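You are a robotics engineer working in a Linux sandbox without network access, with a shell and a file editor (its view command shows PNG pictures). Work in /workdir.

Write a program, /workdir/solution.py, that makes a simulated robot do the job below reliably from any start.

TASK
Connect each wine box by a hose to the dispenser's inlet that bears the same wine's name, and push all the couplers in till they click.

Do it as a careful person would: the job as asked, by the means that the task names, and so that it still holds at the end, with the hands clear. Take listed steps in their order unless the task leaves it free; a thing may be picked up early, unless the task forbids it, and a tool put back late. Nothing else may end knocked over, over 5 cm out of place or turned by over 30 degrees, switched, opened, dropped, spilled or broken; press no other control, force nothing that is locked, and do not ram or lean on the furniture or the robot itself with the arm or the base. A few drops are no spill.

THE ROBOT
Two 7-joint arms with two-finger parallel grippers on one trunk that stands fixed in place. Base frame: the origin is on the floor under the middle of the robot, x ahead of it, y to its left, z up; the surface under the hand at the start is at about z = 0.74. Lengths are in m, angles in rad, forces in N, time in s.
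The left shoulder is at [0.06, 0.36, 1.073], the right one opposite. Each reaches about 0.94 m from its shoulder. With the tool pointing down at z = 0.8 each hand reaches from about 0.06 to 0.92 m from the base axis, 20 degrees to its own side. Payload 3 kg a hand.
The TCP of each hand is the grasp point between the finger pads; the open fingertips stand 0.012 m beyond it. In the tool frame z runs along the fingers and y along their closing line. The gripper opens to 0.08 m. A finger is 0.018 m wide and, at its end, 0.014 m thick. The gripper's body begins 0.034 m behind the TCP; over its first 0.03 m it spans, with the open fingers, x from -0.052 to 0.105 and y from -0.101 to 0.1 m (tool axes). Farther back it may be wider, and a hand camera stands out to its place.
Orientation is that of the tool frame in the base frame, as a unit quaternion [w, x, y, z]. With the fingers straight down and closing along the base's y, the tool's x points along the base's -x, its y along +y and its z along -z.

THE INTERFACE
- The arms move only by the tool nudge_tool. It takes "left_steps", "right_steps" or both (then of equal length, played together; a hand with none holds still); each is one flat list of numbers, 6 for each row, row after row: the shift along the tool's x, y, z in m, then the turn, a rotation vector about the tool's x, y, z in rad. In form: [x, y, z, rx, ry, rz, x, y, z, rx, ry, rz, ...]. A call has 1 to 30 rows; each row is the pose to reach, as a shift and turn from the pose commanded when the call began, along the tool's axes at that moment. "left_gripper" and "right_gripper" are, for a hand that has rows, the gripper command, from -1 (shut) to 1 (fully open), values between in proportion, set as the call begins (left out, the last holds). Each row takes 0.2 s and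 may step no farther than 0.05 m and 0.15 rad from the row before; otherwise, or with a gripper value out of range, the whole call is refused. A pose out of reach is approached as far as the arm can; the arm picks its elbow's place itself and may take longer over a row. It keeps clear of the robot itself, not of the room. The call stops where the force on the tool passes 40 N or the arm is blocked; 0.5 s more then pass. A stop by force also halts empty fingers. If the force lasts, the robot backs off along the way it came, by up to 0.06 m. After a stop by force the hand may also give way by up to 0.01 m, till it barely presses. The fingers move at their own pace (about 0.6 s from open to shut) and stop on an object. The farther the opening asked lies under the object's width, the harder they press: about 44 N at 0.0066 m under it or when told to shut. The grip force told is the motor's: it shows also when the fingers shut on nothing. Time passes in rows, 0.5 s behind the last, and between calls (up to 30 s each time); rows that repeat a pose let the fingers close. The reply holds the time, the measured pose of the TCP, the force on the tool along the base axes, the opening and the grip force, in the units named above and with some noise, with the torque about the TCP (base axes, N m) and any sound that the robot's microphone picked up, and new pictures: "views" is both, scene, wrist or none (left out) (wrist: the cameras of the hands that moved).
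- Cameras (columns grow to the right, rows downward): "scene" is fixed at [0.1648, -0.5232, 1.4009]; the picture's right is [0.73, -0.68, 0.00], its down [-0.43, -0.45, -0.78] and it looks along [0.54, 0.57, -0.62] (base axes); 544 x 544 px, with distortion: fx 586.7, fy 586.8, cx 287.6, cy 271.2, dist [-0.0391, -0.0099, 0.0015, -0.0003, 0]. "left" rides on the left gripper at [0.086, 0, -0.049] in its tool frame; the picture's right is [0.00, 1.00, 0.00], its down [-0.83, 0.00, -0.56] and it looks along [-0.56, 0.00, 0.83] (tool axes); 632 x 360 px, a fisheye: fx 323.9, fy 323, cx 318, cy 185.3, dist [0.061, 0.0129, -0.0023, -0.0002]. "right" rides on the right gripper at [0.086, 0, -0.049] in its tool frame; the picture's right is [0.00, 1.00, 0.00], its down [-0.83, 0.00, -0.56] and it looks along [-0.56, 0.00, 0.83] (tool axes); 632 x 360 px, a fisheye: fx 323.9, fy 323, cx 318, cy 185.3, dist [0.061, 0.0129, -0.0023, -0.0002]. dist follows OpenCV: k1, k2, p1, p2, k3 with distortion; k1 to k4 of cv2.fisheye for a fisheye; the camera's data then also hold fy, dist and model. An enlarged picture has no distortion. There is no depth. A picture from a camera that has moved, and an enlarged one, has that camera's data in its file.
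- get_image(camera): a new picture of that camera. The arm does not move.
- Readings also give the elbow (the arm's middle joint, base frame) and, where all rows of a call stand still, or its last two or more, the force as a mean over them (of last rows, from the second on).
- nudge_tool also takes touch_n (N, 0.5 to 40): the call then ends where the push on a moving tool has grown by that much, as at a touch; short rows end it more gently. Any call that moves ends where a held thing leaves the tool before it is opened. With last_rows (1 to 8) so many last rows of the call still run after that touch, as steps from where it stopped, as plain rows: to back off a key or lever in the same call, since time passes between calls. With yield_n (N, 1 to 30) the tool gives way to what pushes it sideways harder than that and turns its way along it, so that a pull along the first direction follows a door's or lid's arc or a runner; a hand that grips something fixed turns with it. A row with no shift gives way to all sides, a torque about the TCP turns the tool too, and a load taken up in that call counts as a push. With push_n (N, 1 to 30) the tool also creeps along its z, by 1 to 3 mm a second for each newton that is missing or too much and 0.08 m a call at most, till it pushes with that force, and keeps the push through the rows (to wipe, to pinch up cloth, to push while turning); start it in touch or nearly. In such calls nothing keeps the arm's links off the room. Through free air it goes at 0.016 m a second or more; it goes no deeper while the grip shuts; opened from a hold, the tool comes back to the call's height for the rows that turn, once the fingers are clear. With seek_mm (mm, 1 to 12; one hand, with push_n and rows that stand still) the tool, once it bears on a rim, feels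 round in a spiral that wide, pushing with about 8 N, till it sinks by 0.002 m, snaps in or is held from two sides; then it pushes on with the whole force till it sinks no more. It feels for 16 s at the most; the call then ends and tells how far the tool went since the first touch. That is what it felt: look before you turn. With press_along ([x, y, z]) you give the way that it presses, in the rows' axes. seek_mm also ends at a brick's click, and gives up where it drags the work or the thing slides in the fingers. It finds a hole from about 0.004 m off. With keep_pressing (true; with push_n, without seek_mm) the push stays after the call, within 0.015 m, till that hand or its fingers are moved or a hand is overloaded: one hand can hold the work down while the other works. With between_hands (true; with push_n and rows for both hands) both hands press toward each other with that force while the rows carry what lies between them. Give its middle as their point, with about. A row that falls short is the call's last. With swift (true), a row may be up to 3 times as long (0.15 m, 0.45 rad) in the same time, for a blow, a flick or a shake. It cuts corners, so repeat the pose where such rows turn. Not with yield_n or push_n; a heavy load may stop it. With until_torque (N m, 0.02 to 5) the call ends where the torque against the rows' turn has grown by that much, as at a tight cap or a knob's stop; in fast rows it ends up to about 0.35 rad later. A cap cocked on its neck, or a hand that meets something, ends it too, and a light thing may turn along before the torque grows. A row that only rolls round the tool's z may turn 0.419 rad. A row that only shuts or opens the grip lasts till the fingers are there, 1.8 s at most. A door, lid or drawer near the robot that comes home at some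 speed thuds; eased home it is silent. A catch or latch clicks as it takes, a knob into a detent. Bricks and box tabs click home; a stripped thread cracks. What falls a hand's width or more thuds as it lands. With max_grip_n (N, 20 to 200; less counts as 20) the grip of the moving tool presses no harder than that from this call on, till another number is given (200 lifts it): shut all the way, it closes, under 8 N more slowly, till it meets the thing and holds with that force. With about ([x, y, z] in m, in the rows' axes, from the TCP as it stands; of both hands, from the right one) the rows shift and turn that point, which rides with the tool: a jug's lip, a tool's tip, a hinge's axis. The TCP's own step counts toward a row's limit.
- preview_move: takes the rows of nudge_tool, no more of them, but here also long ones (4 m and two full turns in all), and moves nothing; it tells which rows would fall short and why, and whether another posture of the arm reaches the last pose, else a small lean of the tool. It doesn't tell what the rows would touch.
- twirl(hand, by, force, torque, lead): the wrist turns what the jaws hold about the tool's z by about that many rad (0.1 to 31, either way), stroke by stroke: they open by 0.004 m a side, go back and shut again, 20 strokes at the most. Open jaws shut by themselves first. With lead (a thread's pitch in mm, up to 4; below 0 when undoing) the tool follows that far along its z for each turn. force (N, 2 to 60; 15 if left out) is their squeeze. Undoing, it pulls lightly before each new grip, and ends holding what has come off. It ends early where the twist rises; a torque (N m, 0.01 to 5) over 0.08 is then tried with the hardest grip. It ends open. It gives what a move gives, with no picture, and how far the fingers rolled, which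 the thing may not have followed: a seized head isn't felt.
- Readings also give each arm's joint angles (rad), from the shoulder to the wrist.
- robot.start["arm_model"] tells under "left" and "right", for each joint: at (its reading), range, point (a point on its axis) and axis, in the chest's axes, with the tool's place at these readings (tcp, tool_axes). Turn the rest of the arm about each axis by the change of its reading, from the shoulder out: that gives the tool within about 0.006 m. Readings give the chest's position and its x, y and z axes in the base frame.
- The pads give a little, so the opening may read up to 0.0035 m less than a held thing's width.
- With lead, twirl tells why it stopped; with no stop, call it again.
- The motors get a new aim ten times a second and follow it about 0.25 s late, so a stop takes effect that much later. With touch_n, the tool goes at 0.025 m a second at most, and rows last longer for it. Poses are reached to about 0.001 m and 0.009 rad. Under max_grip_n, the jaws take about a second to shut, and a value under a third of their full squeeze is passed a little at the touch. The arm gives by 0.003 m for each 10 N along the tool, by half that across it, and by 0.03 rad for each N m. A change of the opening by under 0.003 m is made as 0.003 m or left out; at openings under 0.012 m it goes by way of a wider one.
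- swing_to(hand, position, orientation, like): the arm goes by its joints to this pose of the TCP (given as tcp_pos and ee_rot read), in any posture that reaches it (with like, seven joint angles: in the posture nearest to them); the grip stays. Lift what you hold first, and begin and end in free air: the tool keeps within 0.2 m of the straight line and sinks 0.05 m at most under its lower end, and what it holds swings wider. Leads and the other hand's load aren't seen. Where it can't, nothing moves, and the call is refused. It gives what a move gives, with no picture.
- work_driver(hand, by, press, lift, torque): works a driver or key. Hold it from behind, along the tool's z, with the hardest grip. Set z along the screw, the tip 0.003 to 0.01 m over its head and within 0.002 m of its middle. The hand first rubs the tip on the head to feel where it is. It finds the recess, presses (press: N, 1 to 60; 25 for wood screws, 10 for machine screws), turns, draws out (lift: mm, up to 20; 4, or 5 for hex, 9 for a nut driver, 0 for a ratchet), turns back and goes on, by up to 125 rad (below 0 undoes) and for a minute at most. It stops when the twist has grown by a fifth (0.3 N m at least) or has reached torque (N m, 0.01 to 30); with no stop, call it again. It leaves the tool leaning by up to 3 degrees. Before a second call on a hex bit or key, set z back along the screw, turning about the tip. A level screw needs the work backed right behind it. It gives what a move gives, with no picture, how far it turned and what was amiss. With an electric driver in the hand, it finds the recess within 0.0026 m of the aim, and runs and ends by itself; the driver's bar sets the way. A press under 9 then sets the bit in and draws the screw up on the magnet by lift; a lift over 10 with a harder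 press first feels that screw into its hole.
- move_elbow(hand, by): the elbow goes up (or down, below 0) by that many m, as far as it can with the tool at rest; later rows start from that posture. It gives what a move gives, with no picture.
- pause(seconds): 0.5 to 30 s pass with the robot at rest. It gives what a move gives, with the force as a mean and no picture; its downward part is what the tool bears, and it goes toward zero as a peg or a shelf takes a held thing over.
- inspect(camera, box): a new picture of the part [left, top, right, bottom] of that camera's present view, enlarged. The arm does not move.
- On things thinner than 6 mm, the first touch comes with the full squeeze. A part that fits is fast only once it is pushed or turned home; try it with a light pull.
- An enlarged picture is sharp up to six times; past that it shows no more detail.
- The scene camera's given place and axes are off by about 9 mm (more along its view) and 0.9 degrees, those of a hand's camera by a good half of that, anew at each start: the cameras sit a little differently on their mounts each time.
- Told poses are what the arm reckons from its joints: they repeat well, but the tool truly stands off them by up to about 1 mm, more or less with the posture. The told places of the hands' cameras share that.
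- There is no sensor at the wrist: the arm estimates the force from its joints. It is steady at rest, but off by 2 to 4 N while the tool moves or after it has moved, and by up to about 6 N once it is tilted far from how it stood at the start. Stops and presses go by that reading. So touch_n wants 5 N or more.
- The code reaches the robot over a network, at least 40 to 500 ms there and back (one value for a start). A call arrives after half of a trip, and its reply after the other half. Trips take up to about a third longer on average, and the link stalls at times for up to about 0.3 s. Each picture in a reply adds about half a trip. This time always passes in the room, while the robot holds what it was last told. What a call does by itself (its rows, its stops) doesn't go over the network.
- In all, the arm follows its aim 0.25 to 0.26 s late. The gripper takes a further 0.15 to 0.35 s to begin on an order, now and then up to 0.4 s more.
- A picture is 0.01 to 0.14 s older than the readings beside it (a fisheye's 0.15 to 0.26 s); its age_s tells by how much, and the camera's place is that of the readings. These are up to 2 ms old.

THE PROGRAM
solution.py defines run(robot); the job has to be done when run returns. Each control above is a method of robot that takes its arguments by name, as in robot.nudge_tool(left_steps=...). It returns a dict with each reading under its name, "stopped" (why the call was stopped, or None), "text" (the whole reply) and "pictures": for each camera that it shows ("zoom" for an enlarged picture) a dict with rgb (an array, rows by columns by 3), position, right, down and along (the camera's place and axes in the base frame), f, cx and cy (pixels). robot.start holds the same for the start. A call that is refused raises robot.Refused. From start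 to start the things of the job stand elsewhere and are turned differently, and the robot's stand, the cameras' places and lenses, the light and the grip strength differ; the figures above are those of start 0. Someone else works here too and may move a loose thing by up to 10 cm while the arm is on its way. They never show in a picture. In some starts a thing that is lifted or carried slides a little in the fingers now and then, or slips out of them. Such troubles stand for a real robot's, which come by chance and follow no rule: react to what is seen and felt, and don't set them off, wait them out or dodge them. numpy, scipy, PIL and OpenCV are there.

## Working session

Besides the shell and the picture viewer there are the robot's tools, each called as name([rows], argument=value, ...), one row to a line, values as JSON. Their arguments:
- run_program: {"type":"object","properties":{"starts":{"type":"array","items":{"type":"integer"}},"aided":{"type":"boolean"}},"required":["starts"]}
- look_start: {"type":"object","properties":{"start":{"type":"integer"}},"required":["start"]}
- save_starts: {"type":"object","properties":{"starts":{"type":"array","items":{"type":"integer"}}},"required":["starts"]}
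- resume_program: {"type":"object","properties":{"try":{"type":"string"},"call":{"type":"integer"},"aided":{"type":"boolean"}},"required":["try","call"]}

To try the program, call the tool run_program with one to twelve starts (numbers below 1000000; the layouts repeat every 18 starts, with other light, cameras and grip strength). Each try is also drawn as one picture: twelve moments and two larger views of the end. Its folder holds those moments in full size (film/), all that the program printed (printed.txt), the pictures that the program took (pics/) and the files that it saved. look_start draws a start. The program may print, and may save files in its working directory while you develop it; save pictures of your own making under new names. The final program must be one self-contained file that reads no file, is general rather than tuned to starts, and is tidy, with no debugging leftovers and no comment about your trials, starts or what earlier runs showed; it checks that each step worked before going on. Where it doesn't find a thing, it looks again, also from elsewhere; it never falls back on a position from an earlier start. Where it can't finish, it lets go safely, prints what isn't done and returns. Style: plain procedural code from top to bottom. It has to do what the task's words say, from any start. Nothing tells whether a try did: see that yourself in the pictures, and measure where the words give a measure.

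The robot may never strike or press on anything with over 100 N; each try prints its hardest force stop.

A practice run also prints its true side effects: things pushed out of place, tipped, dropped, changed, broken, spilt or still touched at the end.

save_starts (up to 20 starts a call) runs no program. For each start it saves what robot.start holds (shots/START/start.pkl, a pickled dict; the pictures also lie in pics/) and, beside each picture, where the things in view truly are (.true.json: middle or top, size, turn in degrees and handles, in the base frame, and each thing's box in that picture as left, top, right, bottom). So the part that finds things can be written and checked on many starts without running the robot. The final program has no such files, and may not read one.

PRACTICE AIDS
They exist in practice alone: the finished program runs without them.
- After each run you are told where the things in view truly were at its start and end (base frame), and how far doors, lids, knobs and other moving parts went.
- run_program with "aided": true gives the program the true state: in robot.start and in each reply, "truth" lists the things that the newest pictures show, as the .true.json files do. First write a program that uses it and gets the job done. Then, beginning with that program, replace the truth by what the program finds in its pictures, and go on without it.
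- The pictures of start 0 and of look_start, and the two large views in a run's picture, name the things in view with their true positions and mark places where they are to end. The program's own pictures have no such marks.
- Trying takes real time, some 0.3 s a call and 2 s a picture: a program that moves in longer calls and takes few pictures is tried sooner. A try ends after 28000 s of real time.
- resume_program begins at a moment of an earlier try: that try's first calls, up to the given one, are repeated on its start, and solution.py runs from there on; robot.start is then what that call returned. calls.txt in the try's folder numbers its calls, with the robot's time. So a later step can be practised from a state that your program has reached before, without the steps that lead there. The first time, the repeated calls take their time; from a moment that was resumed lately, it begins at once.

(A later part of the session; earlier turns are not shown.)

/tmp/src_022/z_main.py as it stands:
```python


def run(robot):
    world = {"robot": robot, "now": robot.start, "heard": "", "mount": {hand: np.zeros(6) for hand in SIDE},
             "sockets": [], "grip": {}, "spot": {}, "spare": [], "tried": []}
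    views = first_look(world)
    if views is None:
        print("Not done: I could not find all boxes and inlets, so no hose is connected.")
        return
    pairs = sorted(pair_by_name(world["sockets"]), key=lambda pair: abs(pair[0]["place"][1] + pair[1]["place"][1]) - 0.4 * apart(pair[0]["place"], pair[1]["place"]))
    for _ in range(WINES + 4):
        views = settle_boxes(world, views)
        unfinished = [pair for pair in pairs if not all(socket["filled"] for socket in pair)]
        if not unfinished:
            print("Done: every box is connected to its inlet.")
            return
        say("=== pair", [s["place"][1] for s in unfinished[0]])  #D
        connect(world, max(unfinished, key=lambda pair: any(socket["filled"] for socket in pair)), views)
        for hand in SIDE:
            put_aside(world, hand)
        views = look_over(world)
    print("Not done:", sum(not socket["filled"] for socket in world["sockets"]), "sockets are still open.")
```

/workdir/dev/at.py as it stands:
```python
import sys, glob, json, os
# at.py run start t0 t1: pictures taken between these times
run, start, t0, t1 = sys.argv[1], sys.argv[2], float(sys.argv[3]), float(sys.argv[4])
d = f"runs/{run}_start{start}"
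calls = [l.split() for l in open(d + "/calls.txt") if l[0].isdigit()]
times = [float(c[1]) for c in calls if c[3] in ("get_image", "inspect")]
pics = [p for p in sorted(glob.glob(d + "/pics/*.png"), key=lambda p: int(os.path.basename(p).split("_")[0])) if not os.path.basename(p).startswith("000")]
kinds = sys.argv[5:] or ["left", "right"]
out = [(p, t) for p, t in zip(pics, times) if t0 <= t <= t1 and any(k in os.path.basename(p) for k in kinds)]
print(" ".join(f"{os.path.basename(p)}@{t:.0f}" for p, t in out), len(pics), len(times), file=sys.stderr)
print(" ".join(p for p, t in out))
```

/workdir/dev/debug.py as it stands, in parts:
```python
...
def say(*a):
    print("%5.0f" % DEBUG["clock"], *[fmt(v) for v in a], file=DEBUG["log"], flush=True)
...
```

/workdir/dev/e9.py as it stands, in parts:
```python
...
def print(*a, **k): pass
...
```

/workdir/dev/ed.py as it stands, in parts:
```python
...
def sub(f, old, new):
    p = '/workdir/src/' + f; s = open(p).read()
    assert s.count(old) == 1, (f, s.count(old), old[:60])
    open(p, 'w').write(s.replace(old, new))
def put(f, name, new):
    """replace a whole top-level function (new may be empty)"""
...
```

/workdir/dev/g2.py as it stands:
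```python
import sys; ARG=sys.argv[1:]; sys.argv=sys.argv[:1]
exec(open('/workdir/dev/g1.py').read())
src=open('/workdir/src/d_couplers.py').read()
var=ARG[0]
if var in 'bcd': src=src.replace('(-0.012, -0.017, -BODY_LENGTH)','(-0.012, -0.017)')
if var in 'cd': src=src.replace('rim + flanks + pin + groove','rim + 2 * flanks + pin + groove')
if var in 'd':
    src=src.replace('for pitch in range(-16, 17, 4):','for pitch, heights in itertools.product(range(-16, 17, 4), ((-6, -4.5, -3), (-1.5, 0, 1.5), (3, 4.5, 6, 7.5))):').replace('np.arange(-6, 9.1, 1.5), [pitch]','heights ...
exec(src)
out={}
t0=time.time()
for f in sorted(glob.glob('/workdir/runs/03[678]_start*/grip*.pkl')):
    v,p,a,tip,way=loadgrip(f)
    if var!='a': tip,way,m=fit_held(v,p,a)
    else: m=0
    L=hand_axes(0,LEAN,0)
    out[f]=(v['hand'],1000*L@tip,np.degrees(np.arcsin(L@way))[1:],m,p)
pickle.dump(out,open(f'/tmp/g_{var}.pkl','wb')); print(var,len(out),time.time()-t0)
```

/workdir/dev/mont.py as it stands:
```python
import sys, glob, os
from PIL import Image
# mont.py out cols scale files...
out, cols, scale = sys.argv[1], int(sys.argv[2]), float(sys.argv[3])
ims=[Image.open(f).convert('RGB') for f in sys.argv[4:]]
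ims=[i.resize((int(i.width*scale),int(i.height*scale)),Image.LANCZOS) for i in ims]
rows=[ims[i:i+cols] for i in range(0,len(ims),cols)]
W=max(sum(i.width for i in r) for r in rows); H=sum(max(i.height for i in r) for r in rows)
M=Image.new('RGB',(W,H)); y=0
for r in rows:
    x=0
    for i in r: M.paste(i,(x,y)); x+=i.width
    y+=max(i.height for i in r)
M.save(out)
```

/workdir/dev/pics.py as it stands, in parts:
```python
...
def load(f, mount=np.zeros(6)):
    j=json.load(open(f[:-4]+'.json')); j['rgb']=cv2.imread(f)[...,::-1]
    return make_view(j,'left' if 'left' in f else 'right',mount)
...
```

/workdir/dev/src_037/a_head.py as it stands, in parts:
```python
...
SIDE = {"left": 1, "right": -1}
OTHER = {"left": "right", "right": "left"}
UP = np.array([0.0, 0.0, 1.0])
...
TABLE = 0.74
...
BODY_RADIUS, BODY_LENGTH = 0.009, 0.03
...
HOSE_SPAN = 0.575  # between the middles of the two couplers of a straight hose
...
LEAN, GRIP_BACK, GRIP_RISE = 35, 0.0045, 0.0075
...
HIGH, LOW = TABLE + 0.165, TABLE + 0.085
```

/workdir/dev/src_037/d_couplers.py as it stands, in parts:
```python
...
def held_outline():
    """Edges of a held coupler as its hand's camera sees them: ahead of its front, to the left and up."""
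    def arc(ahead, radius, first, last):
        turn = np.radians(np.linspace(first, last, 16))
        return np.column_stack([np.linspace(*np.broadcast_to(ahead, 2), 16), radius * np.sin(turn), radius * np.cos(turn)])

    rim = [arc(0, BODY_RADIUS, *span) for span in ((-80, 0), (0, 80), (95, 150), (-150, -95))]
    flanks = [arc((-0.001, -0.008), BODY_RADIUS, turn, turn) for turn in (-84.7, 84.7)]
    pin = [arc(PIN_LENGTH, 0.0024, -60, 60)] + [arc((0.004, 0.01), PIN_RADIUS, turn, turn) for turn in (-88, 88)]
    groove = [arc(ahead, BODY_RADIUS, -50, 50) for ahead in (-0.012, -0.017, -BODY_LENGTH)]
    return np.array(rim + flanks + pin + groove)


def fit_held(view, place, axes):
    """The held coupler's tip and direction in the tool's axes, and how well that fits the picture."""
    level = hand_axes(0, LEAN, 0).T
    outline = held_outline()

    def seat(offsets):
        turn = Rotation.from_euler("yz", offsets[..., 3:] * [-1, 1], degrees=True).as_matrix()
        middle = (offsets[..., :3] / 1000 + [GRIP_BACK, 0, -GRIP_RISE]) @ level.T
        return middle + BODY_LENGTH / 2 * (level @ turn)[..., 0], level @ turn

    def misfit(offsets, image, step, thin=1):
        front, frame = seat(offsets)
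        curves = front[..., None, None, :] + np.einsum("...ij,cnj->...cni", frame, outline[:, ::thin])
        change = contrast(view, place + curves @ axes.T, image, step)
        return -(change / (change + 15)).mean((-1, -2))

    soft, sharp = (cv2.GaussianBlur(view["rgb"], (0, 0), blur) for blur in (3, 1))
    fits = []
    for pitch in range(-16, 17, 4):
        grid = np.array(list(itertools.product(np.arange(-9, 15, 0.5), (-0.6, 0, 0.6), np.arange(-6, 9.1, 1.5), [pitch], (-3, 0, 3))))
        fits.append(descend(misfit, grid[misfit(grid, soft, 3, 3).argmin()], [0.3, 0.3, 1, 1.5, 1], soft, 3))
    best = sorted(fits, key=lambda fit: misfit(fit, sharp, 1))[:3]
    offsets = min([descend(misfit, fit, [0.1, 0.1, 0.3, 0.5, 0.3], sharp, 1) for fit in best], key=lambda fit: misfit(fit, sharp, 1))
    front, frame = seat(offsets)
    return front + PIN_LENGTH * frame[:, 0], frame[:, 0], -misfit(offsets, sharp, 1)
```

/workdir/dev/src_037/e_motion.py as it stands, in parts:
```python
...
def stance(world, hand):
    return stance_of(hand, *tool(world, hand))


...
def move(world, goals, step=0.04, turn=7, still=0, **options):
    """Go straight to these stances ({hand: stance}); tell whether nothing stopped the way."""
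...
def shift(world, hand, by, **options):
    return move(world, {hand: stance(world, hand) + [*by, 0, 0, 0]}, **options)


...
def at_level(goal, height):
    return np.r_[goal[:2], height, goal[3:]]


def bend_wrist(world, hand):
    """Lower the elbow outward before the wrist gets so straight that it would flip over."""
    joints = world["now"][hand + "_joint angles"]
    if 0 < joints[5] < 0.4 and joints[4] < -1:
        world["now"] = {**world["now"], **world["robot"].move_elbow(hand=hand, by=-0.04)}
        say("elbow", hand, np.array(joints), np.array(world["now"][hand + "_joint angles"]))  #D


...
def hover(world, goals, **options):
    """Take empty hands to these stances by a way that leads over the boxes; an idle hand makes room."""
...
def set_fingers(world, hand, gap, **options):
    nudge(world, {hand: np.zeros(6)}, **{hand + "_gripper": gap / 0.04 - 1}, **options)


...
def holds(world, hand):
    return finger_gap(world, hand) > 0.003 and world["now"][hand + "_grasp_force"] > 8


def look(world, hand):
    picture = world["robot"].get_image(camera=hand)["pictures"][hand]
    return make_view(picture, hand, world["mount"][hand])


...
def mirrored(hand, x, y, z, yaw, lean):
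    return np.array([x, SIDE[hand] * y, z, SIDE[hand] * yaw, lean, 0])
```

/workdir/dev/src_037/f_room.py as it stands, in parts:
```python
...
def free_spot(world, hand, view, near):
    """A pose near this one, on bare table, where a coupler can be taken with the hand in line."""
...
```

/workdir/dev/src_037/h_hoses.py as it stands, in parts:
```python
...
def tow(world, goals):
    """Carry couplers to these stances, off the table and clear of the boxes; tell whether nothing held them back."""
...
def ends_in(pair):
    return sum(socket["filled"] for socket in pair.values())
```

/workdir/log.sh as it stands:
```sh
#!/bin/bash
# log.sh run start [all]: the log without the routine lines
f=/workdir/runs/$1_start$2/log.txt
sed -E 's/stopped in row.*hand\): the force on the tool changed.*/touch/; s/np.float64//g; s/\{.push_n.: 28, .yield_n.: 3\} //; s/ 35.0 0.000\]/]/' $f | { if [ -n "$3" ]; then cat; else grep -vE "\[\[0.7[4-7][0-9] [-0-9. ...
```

```bash
cd /workdir && cat > dev/g3.py <<'E'
import pickle,sys,numpy as np
np.set_printoptions(precision=1,suppress=True,linewidth=170)
R={v:pickle.load(open(f'/tmp/g_{v}.pkl','rb')) for v in sys.argv[1]}
for var,r in R.items():
    last={}; d=[]
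    for f,(h,tip,way,m,p) in r.items():
        key=(f.split('/')[-2],h); zm=tip[2]-28*np.sin(np.radians(way[1]))
        if p[2]>0.79 and p[0]>0.69 and key in last and abs(last[key][1][0]-tip[0])<3: d.append((zm-last[key][0],f))
        last[key]=(zm,tip)
    a=np.array([x[0] for x in d]); print(var,len(a),'rms',a.std().round(2),'>1.5:',(abs(a)>1.5).sum(),'>3:',(abs(a)>3).sum(), 'match', np.percentile([x[3] for x in r.values()],[0,2,10,50]).round(2).tolist())
    print('   ',[(round(x,1),f[18:]) for x,f in d if abs(x)>1.5])
vs=list(R)
for f in R[vs[0]]:
    T=np.array([R[v][f][1] for v in vs])
    if np.ptp(T,axis=0).max()>1.8: print(f[14:],*[np.r_[R[v][f][1],R[v][f][2][1]] for v in vs])
E
python3 dev/g3.py abc
```

```text
a 157 rms 1.12 >1.5: 7 >3: 5 match [0.0, 0.0, 0.0, 0.0]
    [(np.float64(-6.2), 'start134/grip021.pkl'), (np.float64(5.6), 'start134/grip023.pkl'), (np.float64(-5.1), 'start150/grip021.pkl'), (np.float64(5.0), 'start150/grip023.pkl'), (np.float64(-6.7), 'start155/grip021.pkl'), (np.float64(-2.4), 'start160/grip009.pkl'), (np.float64(1.5), 'start161/grip013.pkl')]
b 157 rms 1.21 >1.5: 6 >3: 5 match [0.37, 0.46, 0.52, 0.61]
    [(np.float64(-5.4), 'start150/grip021.pkl'), (np.float64(5.3), 'start150/grip023.pkl'), (np.float64(-8.3), 'start155/grip003.pkl'), (np.float64(-7.6), 'start155/grip025.pkl'), (np.float64(-4.5), 'start160/grip009.pkl'), (np.float64(1.6), 'start161/grip013.pkl')]
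c 157 rms 0.96 >1.5: 5 >3: 3 match [0.41, 0.46, 0.53, 0.63]
    [(np.float64(-5.5), 'start150/grip021.pkl'), (np.float64(5.4), 'start150/grip023.pkl'), (np.float64(-7.4), 'start155/grip025.pkl'), (np.float64(-2.2), 'start157/grip023.pkl'), (np.float64(1.5), 'start161/grip013.pkl')]
036_start134/grip021.pkl [ 27.9   0.  -17.4 -13.6] [ 30.2   0.4  -9.3 -10.2] [ 30.2   0.4  -9.3 -10.1]
037_start148/grip021.pkl [31.  -1.7 -9.8 -9.1] [31.  -1.7 -9.8 -9.1] [ 29.3  -2.  -12.9 -15.6]
038_start155/grip003.pkl [31.1 -1.1 -7.2  0.8] [ 29.5  -1.  -14.    2. ] [31.2 -1.3 -6.7  0.3]
038_start155/grip021.pkl [ 28.1  -1.1 -15.9  -7.6] [29.8 -1.1 -8.6 -8.4] [29.8 -1.1 -8.5 -8.4]
038_start155/grip023.pkl [ 28.2  -1.1 -16.3  -7.9] [29.8 -1.1 -9.1 -8.4] [29.8 -1.1 -9.2 -8.3]
038_start156/grip021.pkl [33.2 -2.  -5.5 -3.1] [33.3 -2.  -5.2 -3.9] [ 31.4  -2.1  -8.5 -13. ]
038_start158/grip020.pkl [ 31.9  -1.5 -17.   -0.3] [33.3 -2.6 -2.4  6.4] [33.2 -2.8 -3.5  6. ]
038_start160/grip008.pkl [33.6 -0.4 -9.3  4.1] [33.6 -0.3 -8.5 -0.4] [ 32.8  -0.5 -11.9   1.6]
```

```bash
cd /workdir && sed -i "s/if var in 'bcd'/if var in 'bcde'/; s/if var in 'd':/if var in 'de':/" dev/g2.py && sed -i "s#for f in sorted(glob.glob('/workdir/runs/03\[678\]_start\*/grip\*.pkl')):#for f in sorted(glob.glob('/workdir/runs/03[678]_start*/grip*.pkl')):\n    if len(ARG)>1 and not any(s in f for s in ARG[1:]): continue#" dev/g2.py && S="start134 start150 start155 start148 start156 start158 start160 start157"; python3 dev/g2.py d $S & python3 dev/g2.py e $S; wait; python3 dev/g3.py dec
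```

```text
e 140 231.37554597854614
d 140 257.3948438167572
d 73 rms 1.16 >1.5: 2 >3: 2 match [0.45, 0.45, 0.53, 0.62]
    [(np.float64(-8.0), 'start157/grip023.pkl'), (np.float64(-4.6), 'start160/grip009.pkl')]
e 73 rms 0.42 >1.5: 0 >3: 0 match [0.37, 0.45, 0.52, 0.6]
    []
c 157 rms 0.96 >1.5: 5 >3: 3 match [0.41, 0.46, 0.53, 0.63]
    [(np.float64(-5.5), 'start150/grip021.pkl'), (np.float64(5.4), 'start150/grip023.pkl'), (np.float64(-7.4), 'start155/grip025.pkl'), (np.float64(-2.2), 'start157/grip023.pkl'), (np.float64(1.5), 'start161/grip013.pkl')]
037_start148/grip021.pkl [31.  -1.7 -9.8 -9. ] [31.  -1.7 -9.7 -9. ] [ 29.3  -2.  -12.9 -15.6]
038_start150/grip021.pkl [30.6 -0.3 -9.6 -9.2] [30.6 -0.3 -9.6 -9.2] [ 28.6  -0.5 -17.1 -12.6]
038_start155/grip025.pkl [29.7 -1.  -9.1 -8.4] [29.7 -1.  -9.1 -8.3] [ 28.   -0.5 -16.2  -7.6]
038_start156/grip021.pkl [33.3 -2.  -5.1 -3.9] [33.3 -2.  -5.2 -3.9] [ 31.4  -2.1  -8.5 -13. ]
038_start157/grip023.pkl [ 27.2  -2.5 -14.3  -3.4] [28.7 -1.9 -7.3 -4.7] [28.4 -2.1 -9.  -4.5]
038_start158/grip020.pkl [34.  -3.2 -6.1 -1.7] [33.3 -2.6 -2.4  6.4] [33.2 -2.8 -3.5  6. ]
038_start160/grip008.pkl [33.7 -0.4 -8.3 -0.3] [ 32.6  -0.7 -12.1   0.7] [ 32.8  -0.5 -11.9   1.6]
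```

```bash
cd /workdir && python3 - <<'E'
exec(open('dev/ed.py').read())
sub('d_couplers.py','(-0.012, -0.017, -BODY_LENGTH)','(-0.012, -0.017)')
sub('d_couplers.py','''    for pitch in range(-16, 17, 4):
        grid = np.array(list(itertools.product(np.arange(-9, 15, 0.5), (-0.6, 0, 0.6), np.arange(-6, 9.1, 1.5), [pitch], (-3, 0, 3))))
''','''    for pitch, heights in itertools.product(range(-16, 17, 4), np.array_split(np.arange(-6, 9.1, 1.5), 3)):
        grid = np.array(list(itertools.product(np.arange(-9, 15, 0.5), (-0.6, 0, 0.6), heights, [pitch], (-3, 0, 3))))
''')
put('h_hoses.py','lay_out','''
def hang(world, hand):
    """Lift the held hose till it hangs free of all others; tell whether nothing held it back.

    It is first drawn outward, since a hose that crosses it close behind the coupler would be carried up.
    """
    goal = stance(world, hand)
    out = SIDE[hand] * goal[1]
    goal[:3] = np.clip(goal[0], 0.6, 0.68), SIDE[hand] * np.clip(0.42, out + 0.03, out + 0.14), LOW
    if not tow(world, {hand: goal}) or not shift(world, hand, (HIGH - LOW) * UP, touch_n=12):
        return False
    bend_wrist(world, hand)
    return move(world, {hand: mirrored(hand, 0.73, -0.05, TABLE + HOSE_SPAN + 0.13, 0, 85)}, step=0.025, turn=6, touch_n=12)


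def lay_out(world, hand):
    """Lay the held hose straight on top of all others, its far end on bare table; tell whether it is still held."""
    other, outward = OTHER[hand], SIDE[hand]
    hover(world, {other: mirrored(other, 0.59, 0.36, HIGH + 0.08, 0, LEAN)}, **{other + "_gripper": 1.0})
    hangs = hang(world, hand)
    if not holds(world, hand):
        return False
    x, y, _ = free_spot(world, other, look(world, other), np.array([0.66, -0.06 * outward, -90 * outward]))
    world["robot"].get_image(camera="scene")  #D
    say("hangs", hangs, np.array(world["now"][hand + "_joint angles"]), "spot", x, y)  #D
    arc = [(x + 0.06, -0.02, 0.6, 0, 85), (x + 0.05, 0.2, 0.52, 15, 70), (x + 0.01, 0.43, 0.3, 50, 50)] if hangs else []
    for ahead, out, height, yaw, lean in arc + [((x + 0.62) / 2, 0.545, LOW - TABLE, 80, LEAN)]:
        bend_wrist(world, hand)
        move(world, {hand: mirrored(hand, ahead, outward * y + out, TABLE + height, yaw, lean)}, step=0.025, turn=6)
    return holds(world, hand)
''')
E
./build.sh dev
```

```text
1281 solution.py
```

```bash
cd /workdir && python3 - <<'E'
exec(open('dev/ed.py').read())
sub('h_hoses.py','''    for ahead, out, height, yaw, lean in arc + [((x + 0.62) / 2, 0.545, LOW - TABLE, 80, LEAN)]:
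        bend_wrist(world, hand)
        move(world, {hand: mirrored(hand, ahead, outward * y + out, TABLE + height, yaw, lean)}, step=0.025, turn=6)
''','''    for ahead, out, height, yaw, lean in arc:
        move(world, {hand: mirrored(hand, ahead, outward * y + out, TABLE + height, yaw, lean)}, step=0.025, turn=6)
    tow(world, {hand: mirrored(hand, (x + 0.62) / 2, outward * y + 0.545, LOW, 80, LEAN)})
''')
E
./build.sh dev; grep -B1 -h " elbow " runs/03[678]*/log.txt | cut -c1-110 | head -20; python3 - <<'E'
import re,glob,numpy as np
n=0
for f in sorted(glob.glob('/workdir/runs/0[23]*_start*/log.txt')):
    last={}
    for l in open(f):
        m=re.match(r'\s*(\d+) grip (\w+) tip \[(.*?)\] way \[(.*?)\] match (\S+)',l)
        if m:
            h=m[2]; v=np.array([*map(float,m[3].split()),*map(float,m[4].split())])
            if h in last:
                n+=1
                if abs(v[0]-last[h][0])>2.2: print(f.split('/')[-2],m[1],h,last[h],v)
            last[h]=v
        elif ' grasp ' in l: last.pop(l.split()[2],None)
print(n)
E
```

```text
1281 solution.py
  215 push short -14.9 [-0.389 32.6 0.711] [-25.4 -0.800 2.8] heard: snap
  222 elbow left [-1.6 0.581 1.5 2.5 -1.7 0.389 -1.9] [-1.6 0.766 1.5 2.5 -1.8 0.546 -1.9]
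  222 elbow right [-1.6 0.431 1.4 2.5 -1.7 0.241 -1.8] [-1.6 0.675 1.5 2.5 -1.8 0.461 -1.9]
--
  390 push short -13.7 [1.6 44.7 -0.292] [-27.2 0.700 -2.1] heard: snap
  396 elbow right [-1.5 0.255 1.3 2.5 -1.6 0.091 -1.9] [-1.6 0.597 1.5 2.5 -1.7 0.403 -1.9]
--
  559 push short -17.7 [4.0 33.9 0.105] [-26.0 2.0 -2.8] heard: snap
  565 elbow left [-1.3 0.164 1.1 2.5 -1.6 0.003 -1.8] [-1.6 0.567 1.5 2.5 -1.7 0.374 -1.9]
--
  237 push short -13.0 [0.528 28.4 0.221] [-28.3 1.0 1.0] heard: snap
  244 elbow right [-1.6 0.496 1.4 2.5 -1.7 0.300 -1.9] [-1.6 0.738 1.5 2.5 -1.8 0.517 -1.9]
--
  403 push short -13.8 [0.472 29.7 -0.007] [-26.5 -3.9 5.0] heard: snap
  410 elbow left [-1.5 0.300 1.4 2.5 -1.6 0.143 -1.9] [-1.6 0.588 1.5 2.5 -1.7 0.403 -1.9]
  410 elbow right [-1.6 0.487 1.4 2.5 -1.7 0.295 -1.9] [-1.6 0.735 1.5 2.5 -1.8 0.515 -1.9]
--
  576 push short -13.1 [0.691 33.8 -0.090] [-28.2 -2.0 3.7] heard: snap
  583 elbow left [-1.6 0.590 1.5 2.5 -1.7 0.384 -1.9] [-1.6 0.780 1.5 2.5 -1.8 0.553 -1.9]
--
022_start14 274 left [ 30.   -2.8 -14.5  -3.3 -12.3] [33.    -2.4   -7.5   -1.4    0.231]
022_start14 609 right [ 3.14e+01 -1.10e+00 -7.60e+00  2.20e-02  2.89e-01] [ 27.6  -1.7 -15.   -3.  -10.3]
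022_start14 619 right [ 27.6  -1.7 -15.   -3.  -10.3] [30.9   -1.1   -7.5   -0.168  0.457]
023_start14 174 right [31.9   -1.4   -8.3   -0.426 -0.557] [ 28.8  -1.8 -14.2  -1.7  -9.7]
026_start113 377 right [31.7   -1.2   -7.7   -0.586  1.2  ] [40.    -0.455 -0.937 -3.3   -8.2  ]
026_start113 448 right [31.1   -0.136 -8.1   -0.138  0.54 ] [46.4   -0.337  2.4   -0.755 -3.1  ]
026_start113 515 right [31.7   -0.074 -8.5    0.123  0.789] [ 45.3    -0.106 -14.1    -0.238  -3.1  ]
540
```

```bash
cd /workdir && ./log.sh 026 113 all | awk '$1>=340 && $1<=560' | grep -vE "elbow|swing|drawn" | cut -c1-150; ls runs | grep -E "start113"
```

```text
  354 grip right tip [31.7 -1.2 -7.7] way [-0.586 1.2] match 0.614 free 17.4 gap 16.3
  354 socket [0.787 -0.276 0.790] 4.7 by [-0.961 -0.262 0.154] -0.791 sharp 0.652
  362    ! right [[0.759 -0.278 0.798 5.1 33.9 -0.119]] touch
  362 slid -3.4 [-1.4 -2.2 0.300]
  366 push short -12.8 [5.4 33.2 0.175] [-26.7 0.100 1.8] 
  369 push short -14.6 [5.3 33.2 0.208] [-26.6 -0.100 3.1] 
  372 push short -15.8 [5.0 33.1 0.198] [-27.2 -1.5 2.9] 
  375 plug right [0.787 -0.276 0.790] roll 0 room 0.018
  377 grip right tip [40.0 -0.455 -0.937] way [-3.3 -8.2] match 0.217 free 25.0 gap 16.3
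  390 lay down right [0.630 -0.517 -60.0]
  398    ! right [[0.628 -0.512 0.760 -59.9 35.0 -0.128]] touch
  405 again right [0.628 -0.512 0.760] [[0.622 -0.504 -83.0]]
  409 look down right [0.622 -0.504 -83.0] found [0.623 -0.504 -84.0]
  409 grasp right [0.623 -0.499 0.756 -84.0] gap 0.027 cost 0.270 twist 0.000
  421 landed [-0.570 -0.385 0.000]
  425 grip right tip [31.1 -0.136 -8.1] way [-0.138 0.540] match 0.552 free 16.9 gap 16.8
  425 plug right [0.787 -0.276 0.790] roll 0 room 0.018
  448 grip right tip [46.4 -0.337 2.4] way [-0.755 -3.1] match 0.323 free 31.7 gap 16.6
  460 lay down right [0.670 -0.516 -60.0]
  468    ! right [[0.669 -0.512 0.762 -59.9 35.0 -0.128]] touch
  474 again right [0.668 -0.511 0.761] [[0.662 -0.498 -81.0]]
  477 look down right [0.662 -0.498 -81.0] found [0.663 -0.498 -81.0]
  477 grasp right [0.662 -0.494 0.756 -81.0] gap 0.027 cost 0.270 twist 0.000
  489 landed [-0.287 0.496 0.900]
  493 grip right tip [31.7 -0.074 -8.5] way [0.123 0.789] match 0.537 free 17.4 gap 16.6
  493 plug right [0.787 -0.276 0.790] roll 0 room 0.019
  515 grip right tip [45.3 -0.106 -14.1] way [-0.238 -3.1] match 0.334 free 31.5 gap 16.3
  528 lay down right [0.670 -0.516 -60.0]
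  536    ! right [[0.668 -0.513 0.763 -60.4 34.8 0.065]] touch
  542 again right [0.667 -0.513 0.761] [[0.663 -0.501 -82.0]]
  545 look down right [0.663 -0.501 -82.0] found [0.664 -0.501 -80.0]
  545 grasp right [0.663 -0.497 0.756 -80.0] gap 0.027 cost 0.270 twist 0.000
  557 landed [0.141 -0.291 0.100]
026_start113
027_start113
028_start113
```

run_program(starts=[146,152,157])

```text
start 146: the program ran to its end; ended at 890 s after 296 calls; force stops 0; side effects: none; picture: runs/039_start146/film.png
truly, at the start (base frame, m): wine hose middle [0.631, -0.181, 0.746]; hose coupler middle [0.768, 0.066, 0.749], turned -48.0 degrees; hose coupler middle [0.625, -0.463, 0.749], turned 16.0 degrees; wine hose middle [0.717, 0.085, 0.744]; hose coupler middle [0.695, 0.381, 0.749], turned 4.0 degrees; hose coupler middle [0.74, -0.21, 0.749], turned 4.0 degrees; wine hose middle [0.671, -0.136, 0.746]; hose coupler middle [0.639, 0.159, 0.749], turned 5.0 degrees; hose coupler middle [0.688, -0.432, 0.749], turned -2.0 degrees; wine hose middle [0.627, -0.014, 0.745]; hose coupler middle [0.646, 0.278, 0.749], turned 5.0 degrees; hose coupler middle [0.524, -0.284, 0.749], turned -39.0 degrees; rose wine box middle [0.868, -0.274, 0.807], turned -89.0 degrees; tawny wine box middle [0.868, -0.402, 0.807], turned -86.0 degrees; white wine box middle [0.84, 0.317, 0.807], turned -75.0 degrees; red wine box middle [0.875, 0.18, 0.807], turned -90.0 degrees
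truly, at the end (base frame, m): wine hose middle [0.634, -0.136, 0.762]; hose coupler middle [0.776, -0.015, 0.79], turned -89.0 degrees; hose coupler middle [0.777, -0.273, 0.79], turned 94.0 degrees; wine hose middle [0.65, 0.103, 0.771]; hose coupler middle [0.771, 0.302, 0.79], turned -79.0 degrees; hose coupler middle [0.776, -0.085, 0.79], turned 91.0 degrees; wine hose middle [0.633, -0.284, 0.764]; hose coupler middle [0.776, -0.155, 0.79], turned -89.0 degrees; hose coupler middle [0.775, -0.406, 0.79], turned 93.0 degrees; wine hose middle [0.627, 0.104, 0.762]; hose coupler middle [0.777, 0.18, 0.79], turned -88.0 degrees; hose coupler middle [0.776, 0.055, 0.79], turned 93.0 degrees; red wine box middle [0.876, 0.18, 0.807], turned -90.0 degrees; rose wine box middle [0.876, -0.273, 0.807], turned -90.0 degrees; white wine box middle [0.868, 0.321, 0.807], turned -79.0 degrees; tawny wine box middle [0.873, -0.401, 0.807], turned -87.0 degrees
Done: every box is connected to its inlet, and each coupler has clicked.

start 152: the program ran to its end; ended at 841 s after 301 calls; force stops 0; side effects: none; picture: runs/039_start152/film.png
truly, at the start (base frame, m): wine hose middle [0.613, -0.055, 0.744]; hose coupler middle [0.579, 0.239, 0.749], turned 7.0 degrees; hose coupler middle [0.65, -0.35, 0.749], turned 8.0 degrees; wine hose middle [0.645, 0.142, 0.744]; hose coupler middle [0.64, 0.438, 0.749], turned 0.0 degrees; hose coupler middle [0.674, -0.152, 0.749], turned 12.0 degrees; wine hose middle [0.72, -0.014, 0.745]; hose coupler middle [0.678, 0.276, 0.749], turned 18.0 degrees; hose coupler middle [0.726, -0.31, 0.749], turned 1.0 degrees; wine hose middle [0.74, 0.1, 0.745]; hose coupler middle [0.741, 0.396, 0.749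], turned 1.0 degrees; hose coupler middle [0.75, -0.196, 0.749], turned 4.0 degrees; red wine box middle [0.853, 0.265, 0.807], turned -90.0 degrees; rose wine box middle [0.875, -0.18, 0.807], turned -90.0 degrees; tawny wine box middle [0.847, -0.31, 0.807], turned -90.0 degrees; white wine box middle [0.875, 0.41, 0.807], turned -90.0 degrees
truly, at the end (base frame, m): wine hose middle [0.633, -0.175, 0.764]; hose coupler middle [0.776, -0.055, 0.79], turned -88.0 degrees; hose coupler middle [0.777, -0.31, 0.79], turned 91.0 degrees; wine hose middle [0.658, 0.213, 0.772]; hose coupler middle [0.777, 0.41, 0.79], turned -90.0 degrees; hose coupler middle [0.776, 0.015, 0.79], turned 90.0 degrees; wine hose middle [0.628, 0.203, 0.762]; hose coupler middle [0.777, 0.265, 0.79], turned -89.0 degrees; hose coupler middle [0.776, 0.155, 0.79], turned 109.0 degrees; wine hose middle [0.634, -0.056, 0.763]; hose coupler middle [0.776, 0.085, 0.79], turned -89.0 degrees; hose coupler middle [0.777, -0.18, 0.79], turned 91.0 degrees; rose wine box middle [0.876, -0.18, 0.807], turned -90.0 degrees; red wine box middle [0.876, 0.265, 0.807], turned -90.0 degrees; tawny wine box middle [0.876, -0.31, 0.807], turned -90.0 degrees; white wine box middle [0.876, 0.41, 0.807], turned -90.0 degrees
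Done: every box is connected to its inlet, and each coupler has clicked.

start 157: the program ran to its end; ended at 911 s after 333 calls; force stops 0; side effects: none; picture: runs/039_start157/film.png
truly, at the start (base frame, m): wine hose middle [0.6, -0.106, 0.744]; hose coupler middle [0.582, 0.188, 0.749], turned -1.0 degrees; hose coupler middle [0.633, -0.4, 0.749], turned 3.0 degrees; wine hose middle [0.615, 0.04, 0.745]; hose coupler middle [0.629, 0.335, 0.749], turned -1.0 degrees; hose coupler middle [0.567, -0.251, 0.749], turned -27.0 degrees; wine hose middle [0.672, 0.03, 0.744]; hose coupler middle [0.672, 0.326, 0.749], turned 0.0 degrees; hose coupler middle [0.672, -0.267, 0.749], turned 0.0 degrees; wine hose middle [0.703, 0.103, 0.744]; hose coupler middle [0.7, 0.399, 0.749], turned 0.0 degrees; hose coupler middle [0.705, -0.194, 0.749], turned 0.0 degrees; rose wine box middle [0.858, -0.181, 0.807], turned -89.0 degrees; tawny wine box middle [0.839, -0.344, 0.807], turned -108.0 degrees; white wine box middle [0.851, 0.398, 0.807], turned -90.0 degrees; red wine box middle [0.875, 0.28, 0.807], turned -90.0 degrees
truly, at the end (base frame, m): wine hose middle [0.654, 0.211, 0.772]; hose coupler middle [0.778, 0.398, 0.79], turned -91.0 degrees; hose coupler middle [0.776, 0.015, 0.79], turned 91.0 degrees; wine hose middle [0.636, -0.045, 0.762]; hose coupler middle [0.776, 0.085, 0.79], turned -88.0 degrees; hose coupler middle [0.777, -0.18, 0.79], turned 92.0 degrees; wine hose middle [0.632, -0.179, 0.763]; hose coupler middle [0.776, -0.055, 0.79], turned -88.0 degrees; hose coupler middle [0.771, -0.327, 0.79], turned 111.0 degrees; wine hose middle [0.627, 0.207, 0.762]; hose coupler middle [0.778, 0.28, 0.79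], turned -89.0 degrees; hose coupler middle [0.776, 0.154, 0.79], turned -92.0 degrees; rose wine box middle [0.876, -0.18, 0.807], turned -90.0 degrees; red wine box middle [0.876, 0.28, 0.807], turned -90.0 degrees; tawny wine box middle [0.867, -0.348, 0.807], turned -103.0 degrees; white wine box middle [0.876, 0.398, 0.807], turned -90.0 degrees
Done: every box is connected to its inlet, and each coupler has clicked.
```

```bash
cd /workdir && cp -r src dev/src_039 && cat > dev/faults.py <<'E'


COUNT = {}
def fault(name, *at):
    COUNT[name] = COUNT.get(name, 0) + 1
    return COUNT[name] in at
def drop(world, hand):
    say("**** DROP", hand, stance(world, hand))
    set_fingers(world, hand, 0.03); set_fingers(world, hand, 0)
    world["robot"].get_image(camera="scene")
_hang, _bring_up, _tow = hang, bring_up, tow
def hang(world, hand):
    r = _hang(world, hand)
    if fault("hang", 1, 5): drop(world, hand); return False
    return r
def bring_up(world, goals, pair):
    if ends_in(pair) and fault("second", 2, 5):
        hand = next(iter(goals)); _tow(world, {hand: at_level(goals[hand], 1.05)}); drop(world, hand); return False
    r = _bring_up(world, goals, pair)
    if not ends_in(pair) and fault("first", 1, 4):
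        drop(world, list(goals)[COUNT["first"] == 1]); return False
    return r
E
cat src/z_main.py dev/faults.py > /tmp/main.py; ./build.sh dev /tmp/main.py
```

```text
1303 solution.py
```

run_program(starts=[168,173])

```text
start 168: the program ran to its end; ended at 1433 s after 483 calls; force stops 1, the hardest at 40 N; side effects: wine hose3 a on the floor; wine hose3 b on the floor; picture: runs/040_start168/film.png
truly, at the start (base frame, m): wine hose middle [0.594, 0.006, 0.744]; hose coupler middle [0.596, 0.302, 0.749], turned 0.0 degrees; hose coupler middle [0.591, -0.291, 0.749], turned 0.0 degrees; wine hose middle [0.648, 0.108, 0.744]; hose coupler middle [0.664, 0.404, 0.749], turned -3.0 degrees; hose coupler middle [0.634, -0.188, 0.749], turned -3.0 degrees; wine hose middle [0.662, 0.033, 0.744]; hose coupler middle [0.673, 0.329, 0.749], turned -2.0 degrees; hose coupler middle [0.652, -0.264, 0.749], turned -2.0 degrees; wine hose middle [0.721, 0.11, 0.744]; hose coupler middle [0.708, 0.406, 0.749], turned 2.0 degrees; hose coupler middle [0.734, -0.186, 0.749], turned 2.0 degrees; tawny wine box middle [0.826, -0.315, 0.807], turned -92.0 degrees; rose wine box middle [0.85, -0.175, 0.807], turned -87.0 degrees
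truly, at the end (base frame, m): wine hose middle [0.625, 0.224, 0.764]; hose coupler middle [0.777, 0.28, 0.79], turned -90.0 degrees; hose coupler middle [0.776, 0.155, 0.79], turned -93.0 degrees; wine hose middle [0.634, -0.174, 0.766]; hose coupler middle [0.776, -0.055, 0.79], turned 87.0 degrees; hose coupler middle [0.776, -0.313, 0.79], turned 88.0 degrees; wine hose middle [0.634, -0.049, 0.762]; hose coupler middle [0.776, 0.085, 0.79], turned -87.0 degrees; hose coupler middle [0.776, -0.173, 0.789], turned 99.0 degrees; wine hose middle [0.343, -0.205, 0.004]; rose wine box middle [0.875, -0.171, 0.807], turned -89.0 degrees; red wine box middle [0.876, 0.281, 0.807], turned -89.0 degrees; tawny wine box middle [0.874, -0.316, 0.807], turned -92.0 degrees; white wine box middle [0.871, 0.412, 0.807], turned -85.0 degrees
Not done: the box at y = 0.40 m is not connected to its inlet.

start 173: the program ran to its end; ended at 1294 s after 415 calls; force stops 0; side effects: wine hose0 a on the floor; wine hose0 b on the floor; picture: runs/040_start173/film.png
truly, at the start (base frame, m): wine hose middle [0.665, -0.082, 0.747]; hose coupler middle [0.741, 0.196, 0.749], turned -39.0 degrees; hose coupler middle [0.657, -0.377, 0.749], turned 1.0 degrees; wine hose middle [0.645, 0.124, 0.744]; hose coupler middle [0.649, 0.42, 0.749], turned -1.0 degrees; hose coupler middle [0.626, -0.171, 0.749], turned -9.0 degrees; wine hose middle [0.7, -0.005, 0.744]; hose coupler middle [0.662, 0.289, 0.749], turned 12.0 degrees; hose coupler middle [0.73, -0.301, 0.749], turned 5.0 degrees; wine hose middle [0.676, 0.079, 0.749]; hose coupler middle [0.689, 0.367, 0.749], turned -165.0 degrees; hose coupler middle [0.565, -0.189, 0.749], turned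 -31.0 degrees; red wine box middle [0.865, 0.271, 0.807], turned -93.0 degrees; rose wine box middle [0.868, -0.182, 0.807], turned -95.0 degrees; white wine box middle [0.848, 0.453, 0.807], turned -61.0 degrees; tawny wine box middle [0.875, -0.31, 0.807], turned -90.0 degrees
truly, at the end (base frame, m): hose coupler middle [0.26, 0.258, 0.009], turned -31.0 degrees; wine hose middle [0.633, -0.037, 0.762]; hose coupler middle [0.776, 0.085, 0.79], turned -87.0 degrees; hose coupler middle [0.774, -0.174, 0.79], turned 92.0 degrees; wine hose middle [0.631, 0.182, 0.776]; hose coupler middle [0.775, 0.275, 0.79], turned -97.0 degrees; hose coupler middle [0.776, 0.154, 0.789], turned 107.0 degrees; wine hose middle [0.633, -0.178, 0.77]; hose coupler middle [0.776, -0.055, 0.79], turned 91.0 degrees; hose coupler middle [0.777, -0.31, 0.79], turned 90.0 degrees; rose wine box middle [0.872, -0.182, 0.807], turned -95.0 degrees; red wine box middle [0.874, 0.27, 0.807], turned -93.0 degrees; tawny wine box middle [0.876, -0.31, 0.807], turned -90.0 degrees; white wine box middle [0.863, 0.458, 0.807], turned -62.0 degrees
Not done: the box at y = 0.42 m is not connected to its inlet.
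```

```bash
cd /workdir && for s in 168 173; do echo "-- $s"; ./log.sh 040 $s | grep -E "DROP|===|thud|again|lay down|hangs False|limit" | cut -c1-140; done
```

```text
-- 168
  122 === pair [0.280 0.155]
  196 **** DROP left [0.730 -0.048 1.4 0.007 84.7 -0.162]
  197    ! left [[0.730 -0.049 1.4 0.085 84.7 -0.077]]  [heard: thud, thud, thud] []
  205 === pair [0.280 0.154]
  278    ! left [[0.730 -0.048 1.4 0.169 84.9 -0.155]]  [heard: thud, thud] []
  343 **** DROP left [0.660 0.575 0.964 59.9 34.9 0.033]
  344    ! left [[0.660 0.575 0.964 59.9 34.9 0.033]]  [heard: thud] []
  559 === pair [0.085 -0.179]
  728 **** DROP right [0.713 -0.184 1.1 2.8 35.1 -0.029]
  730    ! right [[0.713 -0.184 1.1 3.4 35.2 0.014]]  [heard: thud] []
  734 again right [0.713 -0.184 1.1] [[0.639 -0.336 -59.0]]
  815 === pair [-0.055 -0.314]
  885 **** DROP left [0.734 -0.052 1.4 0.154 84.7 0.169]
  887    ! left [[0.734 -0.051 1.4 0.070 84.7 0.247]]  [heard: thud] []
  894 === pair [-0.055 -0.314]
 1024 **** DROP left [0.716 -0.056 0.798 0.547 34.9 -0.172]
 1199 lay down right [0.635 -0.441 -60.0]
 1217 again right [0.633 -0.437 0.767] [[0.633 -0.440 -49.0]]
 1253 **** DROP right [0.716 -0.313 1.0 -1.2 34.8 -0.095]
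 1255    ! right [[0.716 -0.313 1.0 -1.1 34.8 -0.129]]  [heard: thud] []
 1259 again right [0.716 -0.313 1.0] [[0.727 -0.426 -31.0]]
 1290 lay down right [0.705 -0.471 -60.0]
 1312 === pair [-0.056 -0.314]
 1316 again right [0.703 -0.466 0.757] [[0.707 -0.468 -48.0]]
 1393 === pair [0.404 0.015]
 1403 === pair [0.404 0.015]
 1412 === pair [0.404 0.014]
 1422 === pair [0.404 0.015]
-- 173
   73 === pair [0.276 0.155]
  145 **** DROP right [0.731 0.050 1.4 0.324 84.6 0.015]
  147    ! right [[0.731 0.050 1.4 0.247 84.6 -0.069]]  [heard: thud, thud, thud] []
  156 === pair [0.277 0.155]
  181 lay down right [0.615 -0.299 -40.0]
  348 **** DROP left [0.660 0.575 0.965 59.9 34.8 0.088]
  349    ! left [[0.660 0.575 0.965 59.9 34.8 0.088]]  [heard: thud] []
  558 === pair [0.085 -0.175]
  734 **** DROP right [0.710 -0.168 1.1 -4.8 35.7 0.204]
  736    ! right [[0.710 -0.168 1.1 -4.8 35.7 0.095]]  [heard: thud] []
  741 again right [0.710 -0.168 1.1] [[0.671 -0.305 -50.0]]
  761 lay down right [0.605 -0.314 -45.0]
  856 === pair [-0.055 -0.311]
  924 **** DROP right [0.730 0.049 1.4 -0.007 85.1 0.162]
  926    ! right [[0.730 0.049 1.4 -0.007 85.1 0.162]]  [heard: thud, thud] []
  934 === pair [-0.055 -0.311]
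  984 hangs False [-1.1 0.585 1.4 2.3 -1.7 0.927 -1.3] spot 0.655 -0.060
 1048 **** DROP left [0.712 -0.010 0.822 7.5 32.3 0.449]
 1057    ! left [[0.590 0.354 0.989 -0.690 35.3 0.099]]  [heard: thud, thud] []
 1237 === pair [0.419 0.015]
 1249 === pair [0.419 0.015]
 1260 === pair [0.419 0.015]
 1271 === pair [0.419 0.015]
 1282 === pair [0.419 0.015]
```

```bash
cd /workdir && python3 dev/mont.py /tmp/m.png 4 0.78 $(python3 dev/at.py 040 168 203 206 left right) $(python3 dev/at.py 040 168 277 281 left right scene) $(python3 dev/at.py 040 173 932 935 left right) $(python3 dev/at.py 040 173 983 985 left right scene) $(python3 dev/at.py 040 173 1047 1052 scene); ./log.sh 040 168 | awk '$1>=205 && $1<=280' | cut -c1-130;  ./log.sh 040 173 | awk '$1>=934 && $1<=1060' | cut -c1-130
```

```text
  205 === pair [0.280 0.154]
  205 offers [(2.3 l [59 30]) (2.3 r [59 -29]) (3.4 r [65 -26]) (4.9 l [66 41]) (5.8 r [63 -3]) (7.0 l [67 33]) (7.1 l [64 -1]) (8
  214 grasp left [0.595 0.296 0.756 90.0] gap 0.027 cost 0.270 twist 0.000 pull 0
  278    ! left [[0.730 -0.048 1.4 0.169 84.9 -0.155]]  [heard: thud, thud] []
  278 hangs True [-0.147 0.614 1.3 1.2 -1.9 0.984 -1.8] spot 0.605 -0.030
  934 === pair [-0.055 -0.311]
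  939 offers [(8.7 l [60 14]) (9.6 r [58 -5])]
  945 grasp left [0.596 0.134 0.756 29.0] gap 0.034 cost 1.4 twist -5.0 pull 0
  962 grip left tip [32.9 -0.568 -5.8] way [-0.005 3.2] match 0.530 free 18.5 gap 16.6
  984    ! left [[0.617 0.236 0.959 25.1 39.7 0.786]] touch
  984 hangs False [-1.1 0.585 1.4 2.3 -1.7 0.927 -1.3] spot 0.655 -0.060
  990    ! left [[0.622 0.299 0.919 39.3 37.7 0.441]] touch
 1005 drawn to [0.620 0.375] moved [[0.609 -0.182 -67.0]] length [0.557] (0.270 0) [-1.7 -5.0 -1.8]
 1009 grasp right [0.608 -0.180 0.756 -66.0] gap 0.027 cost 0.270 twist 0.000 pull 0
 1048    ! left right [[0.712 -0.010 0.822 7.5 32.3 0.449] [0.656 -0.451 0.954 -60.5 35.2 -0.091]] touch
 1048 **** DROP left [0.712 -0.010 0.822 7.5 32.3 0.449]
 1052    ! left [[0.712 -0.009 0.822 7.6 32.1 0.425]] stopped in row 1 (left hand): the held thing left the tool; the comman [] []
 1057    ! left [[0.590 0.354 0.989 -0.690 35.3 0.099]]  [heard: thud, thud] []098_left.png@205 099_right.png@206 132 132
118_right.png@278 119_scene.png@279 132 132
319_left.png@934 116 116
339_right.png@984 340_scene.png@985 116 116
 116 116
```

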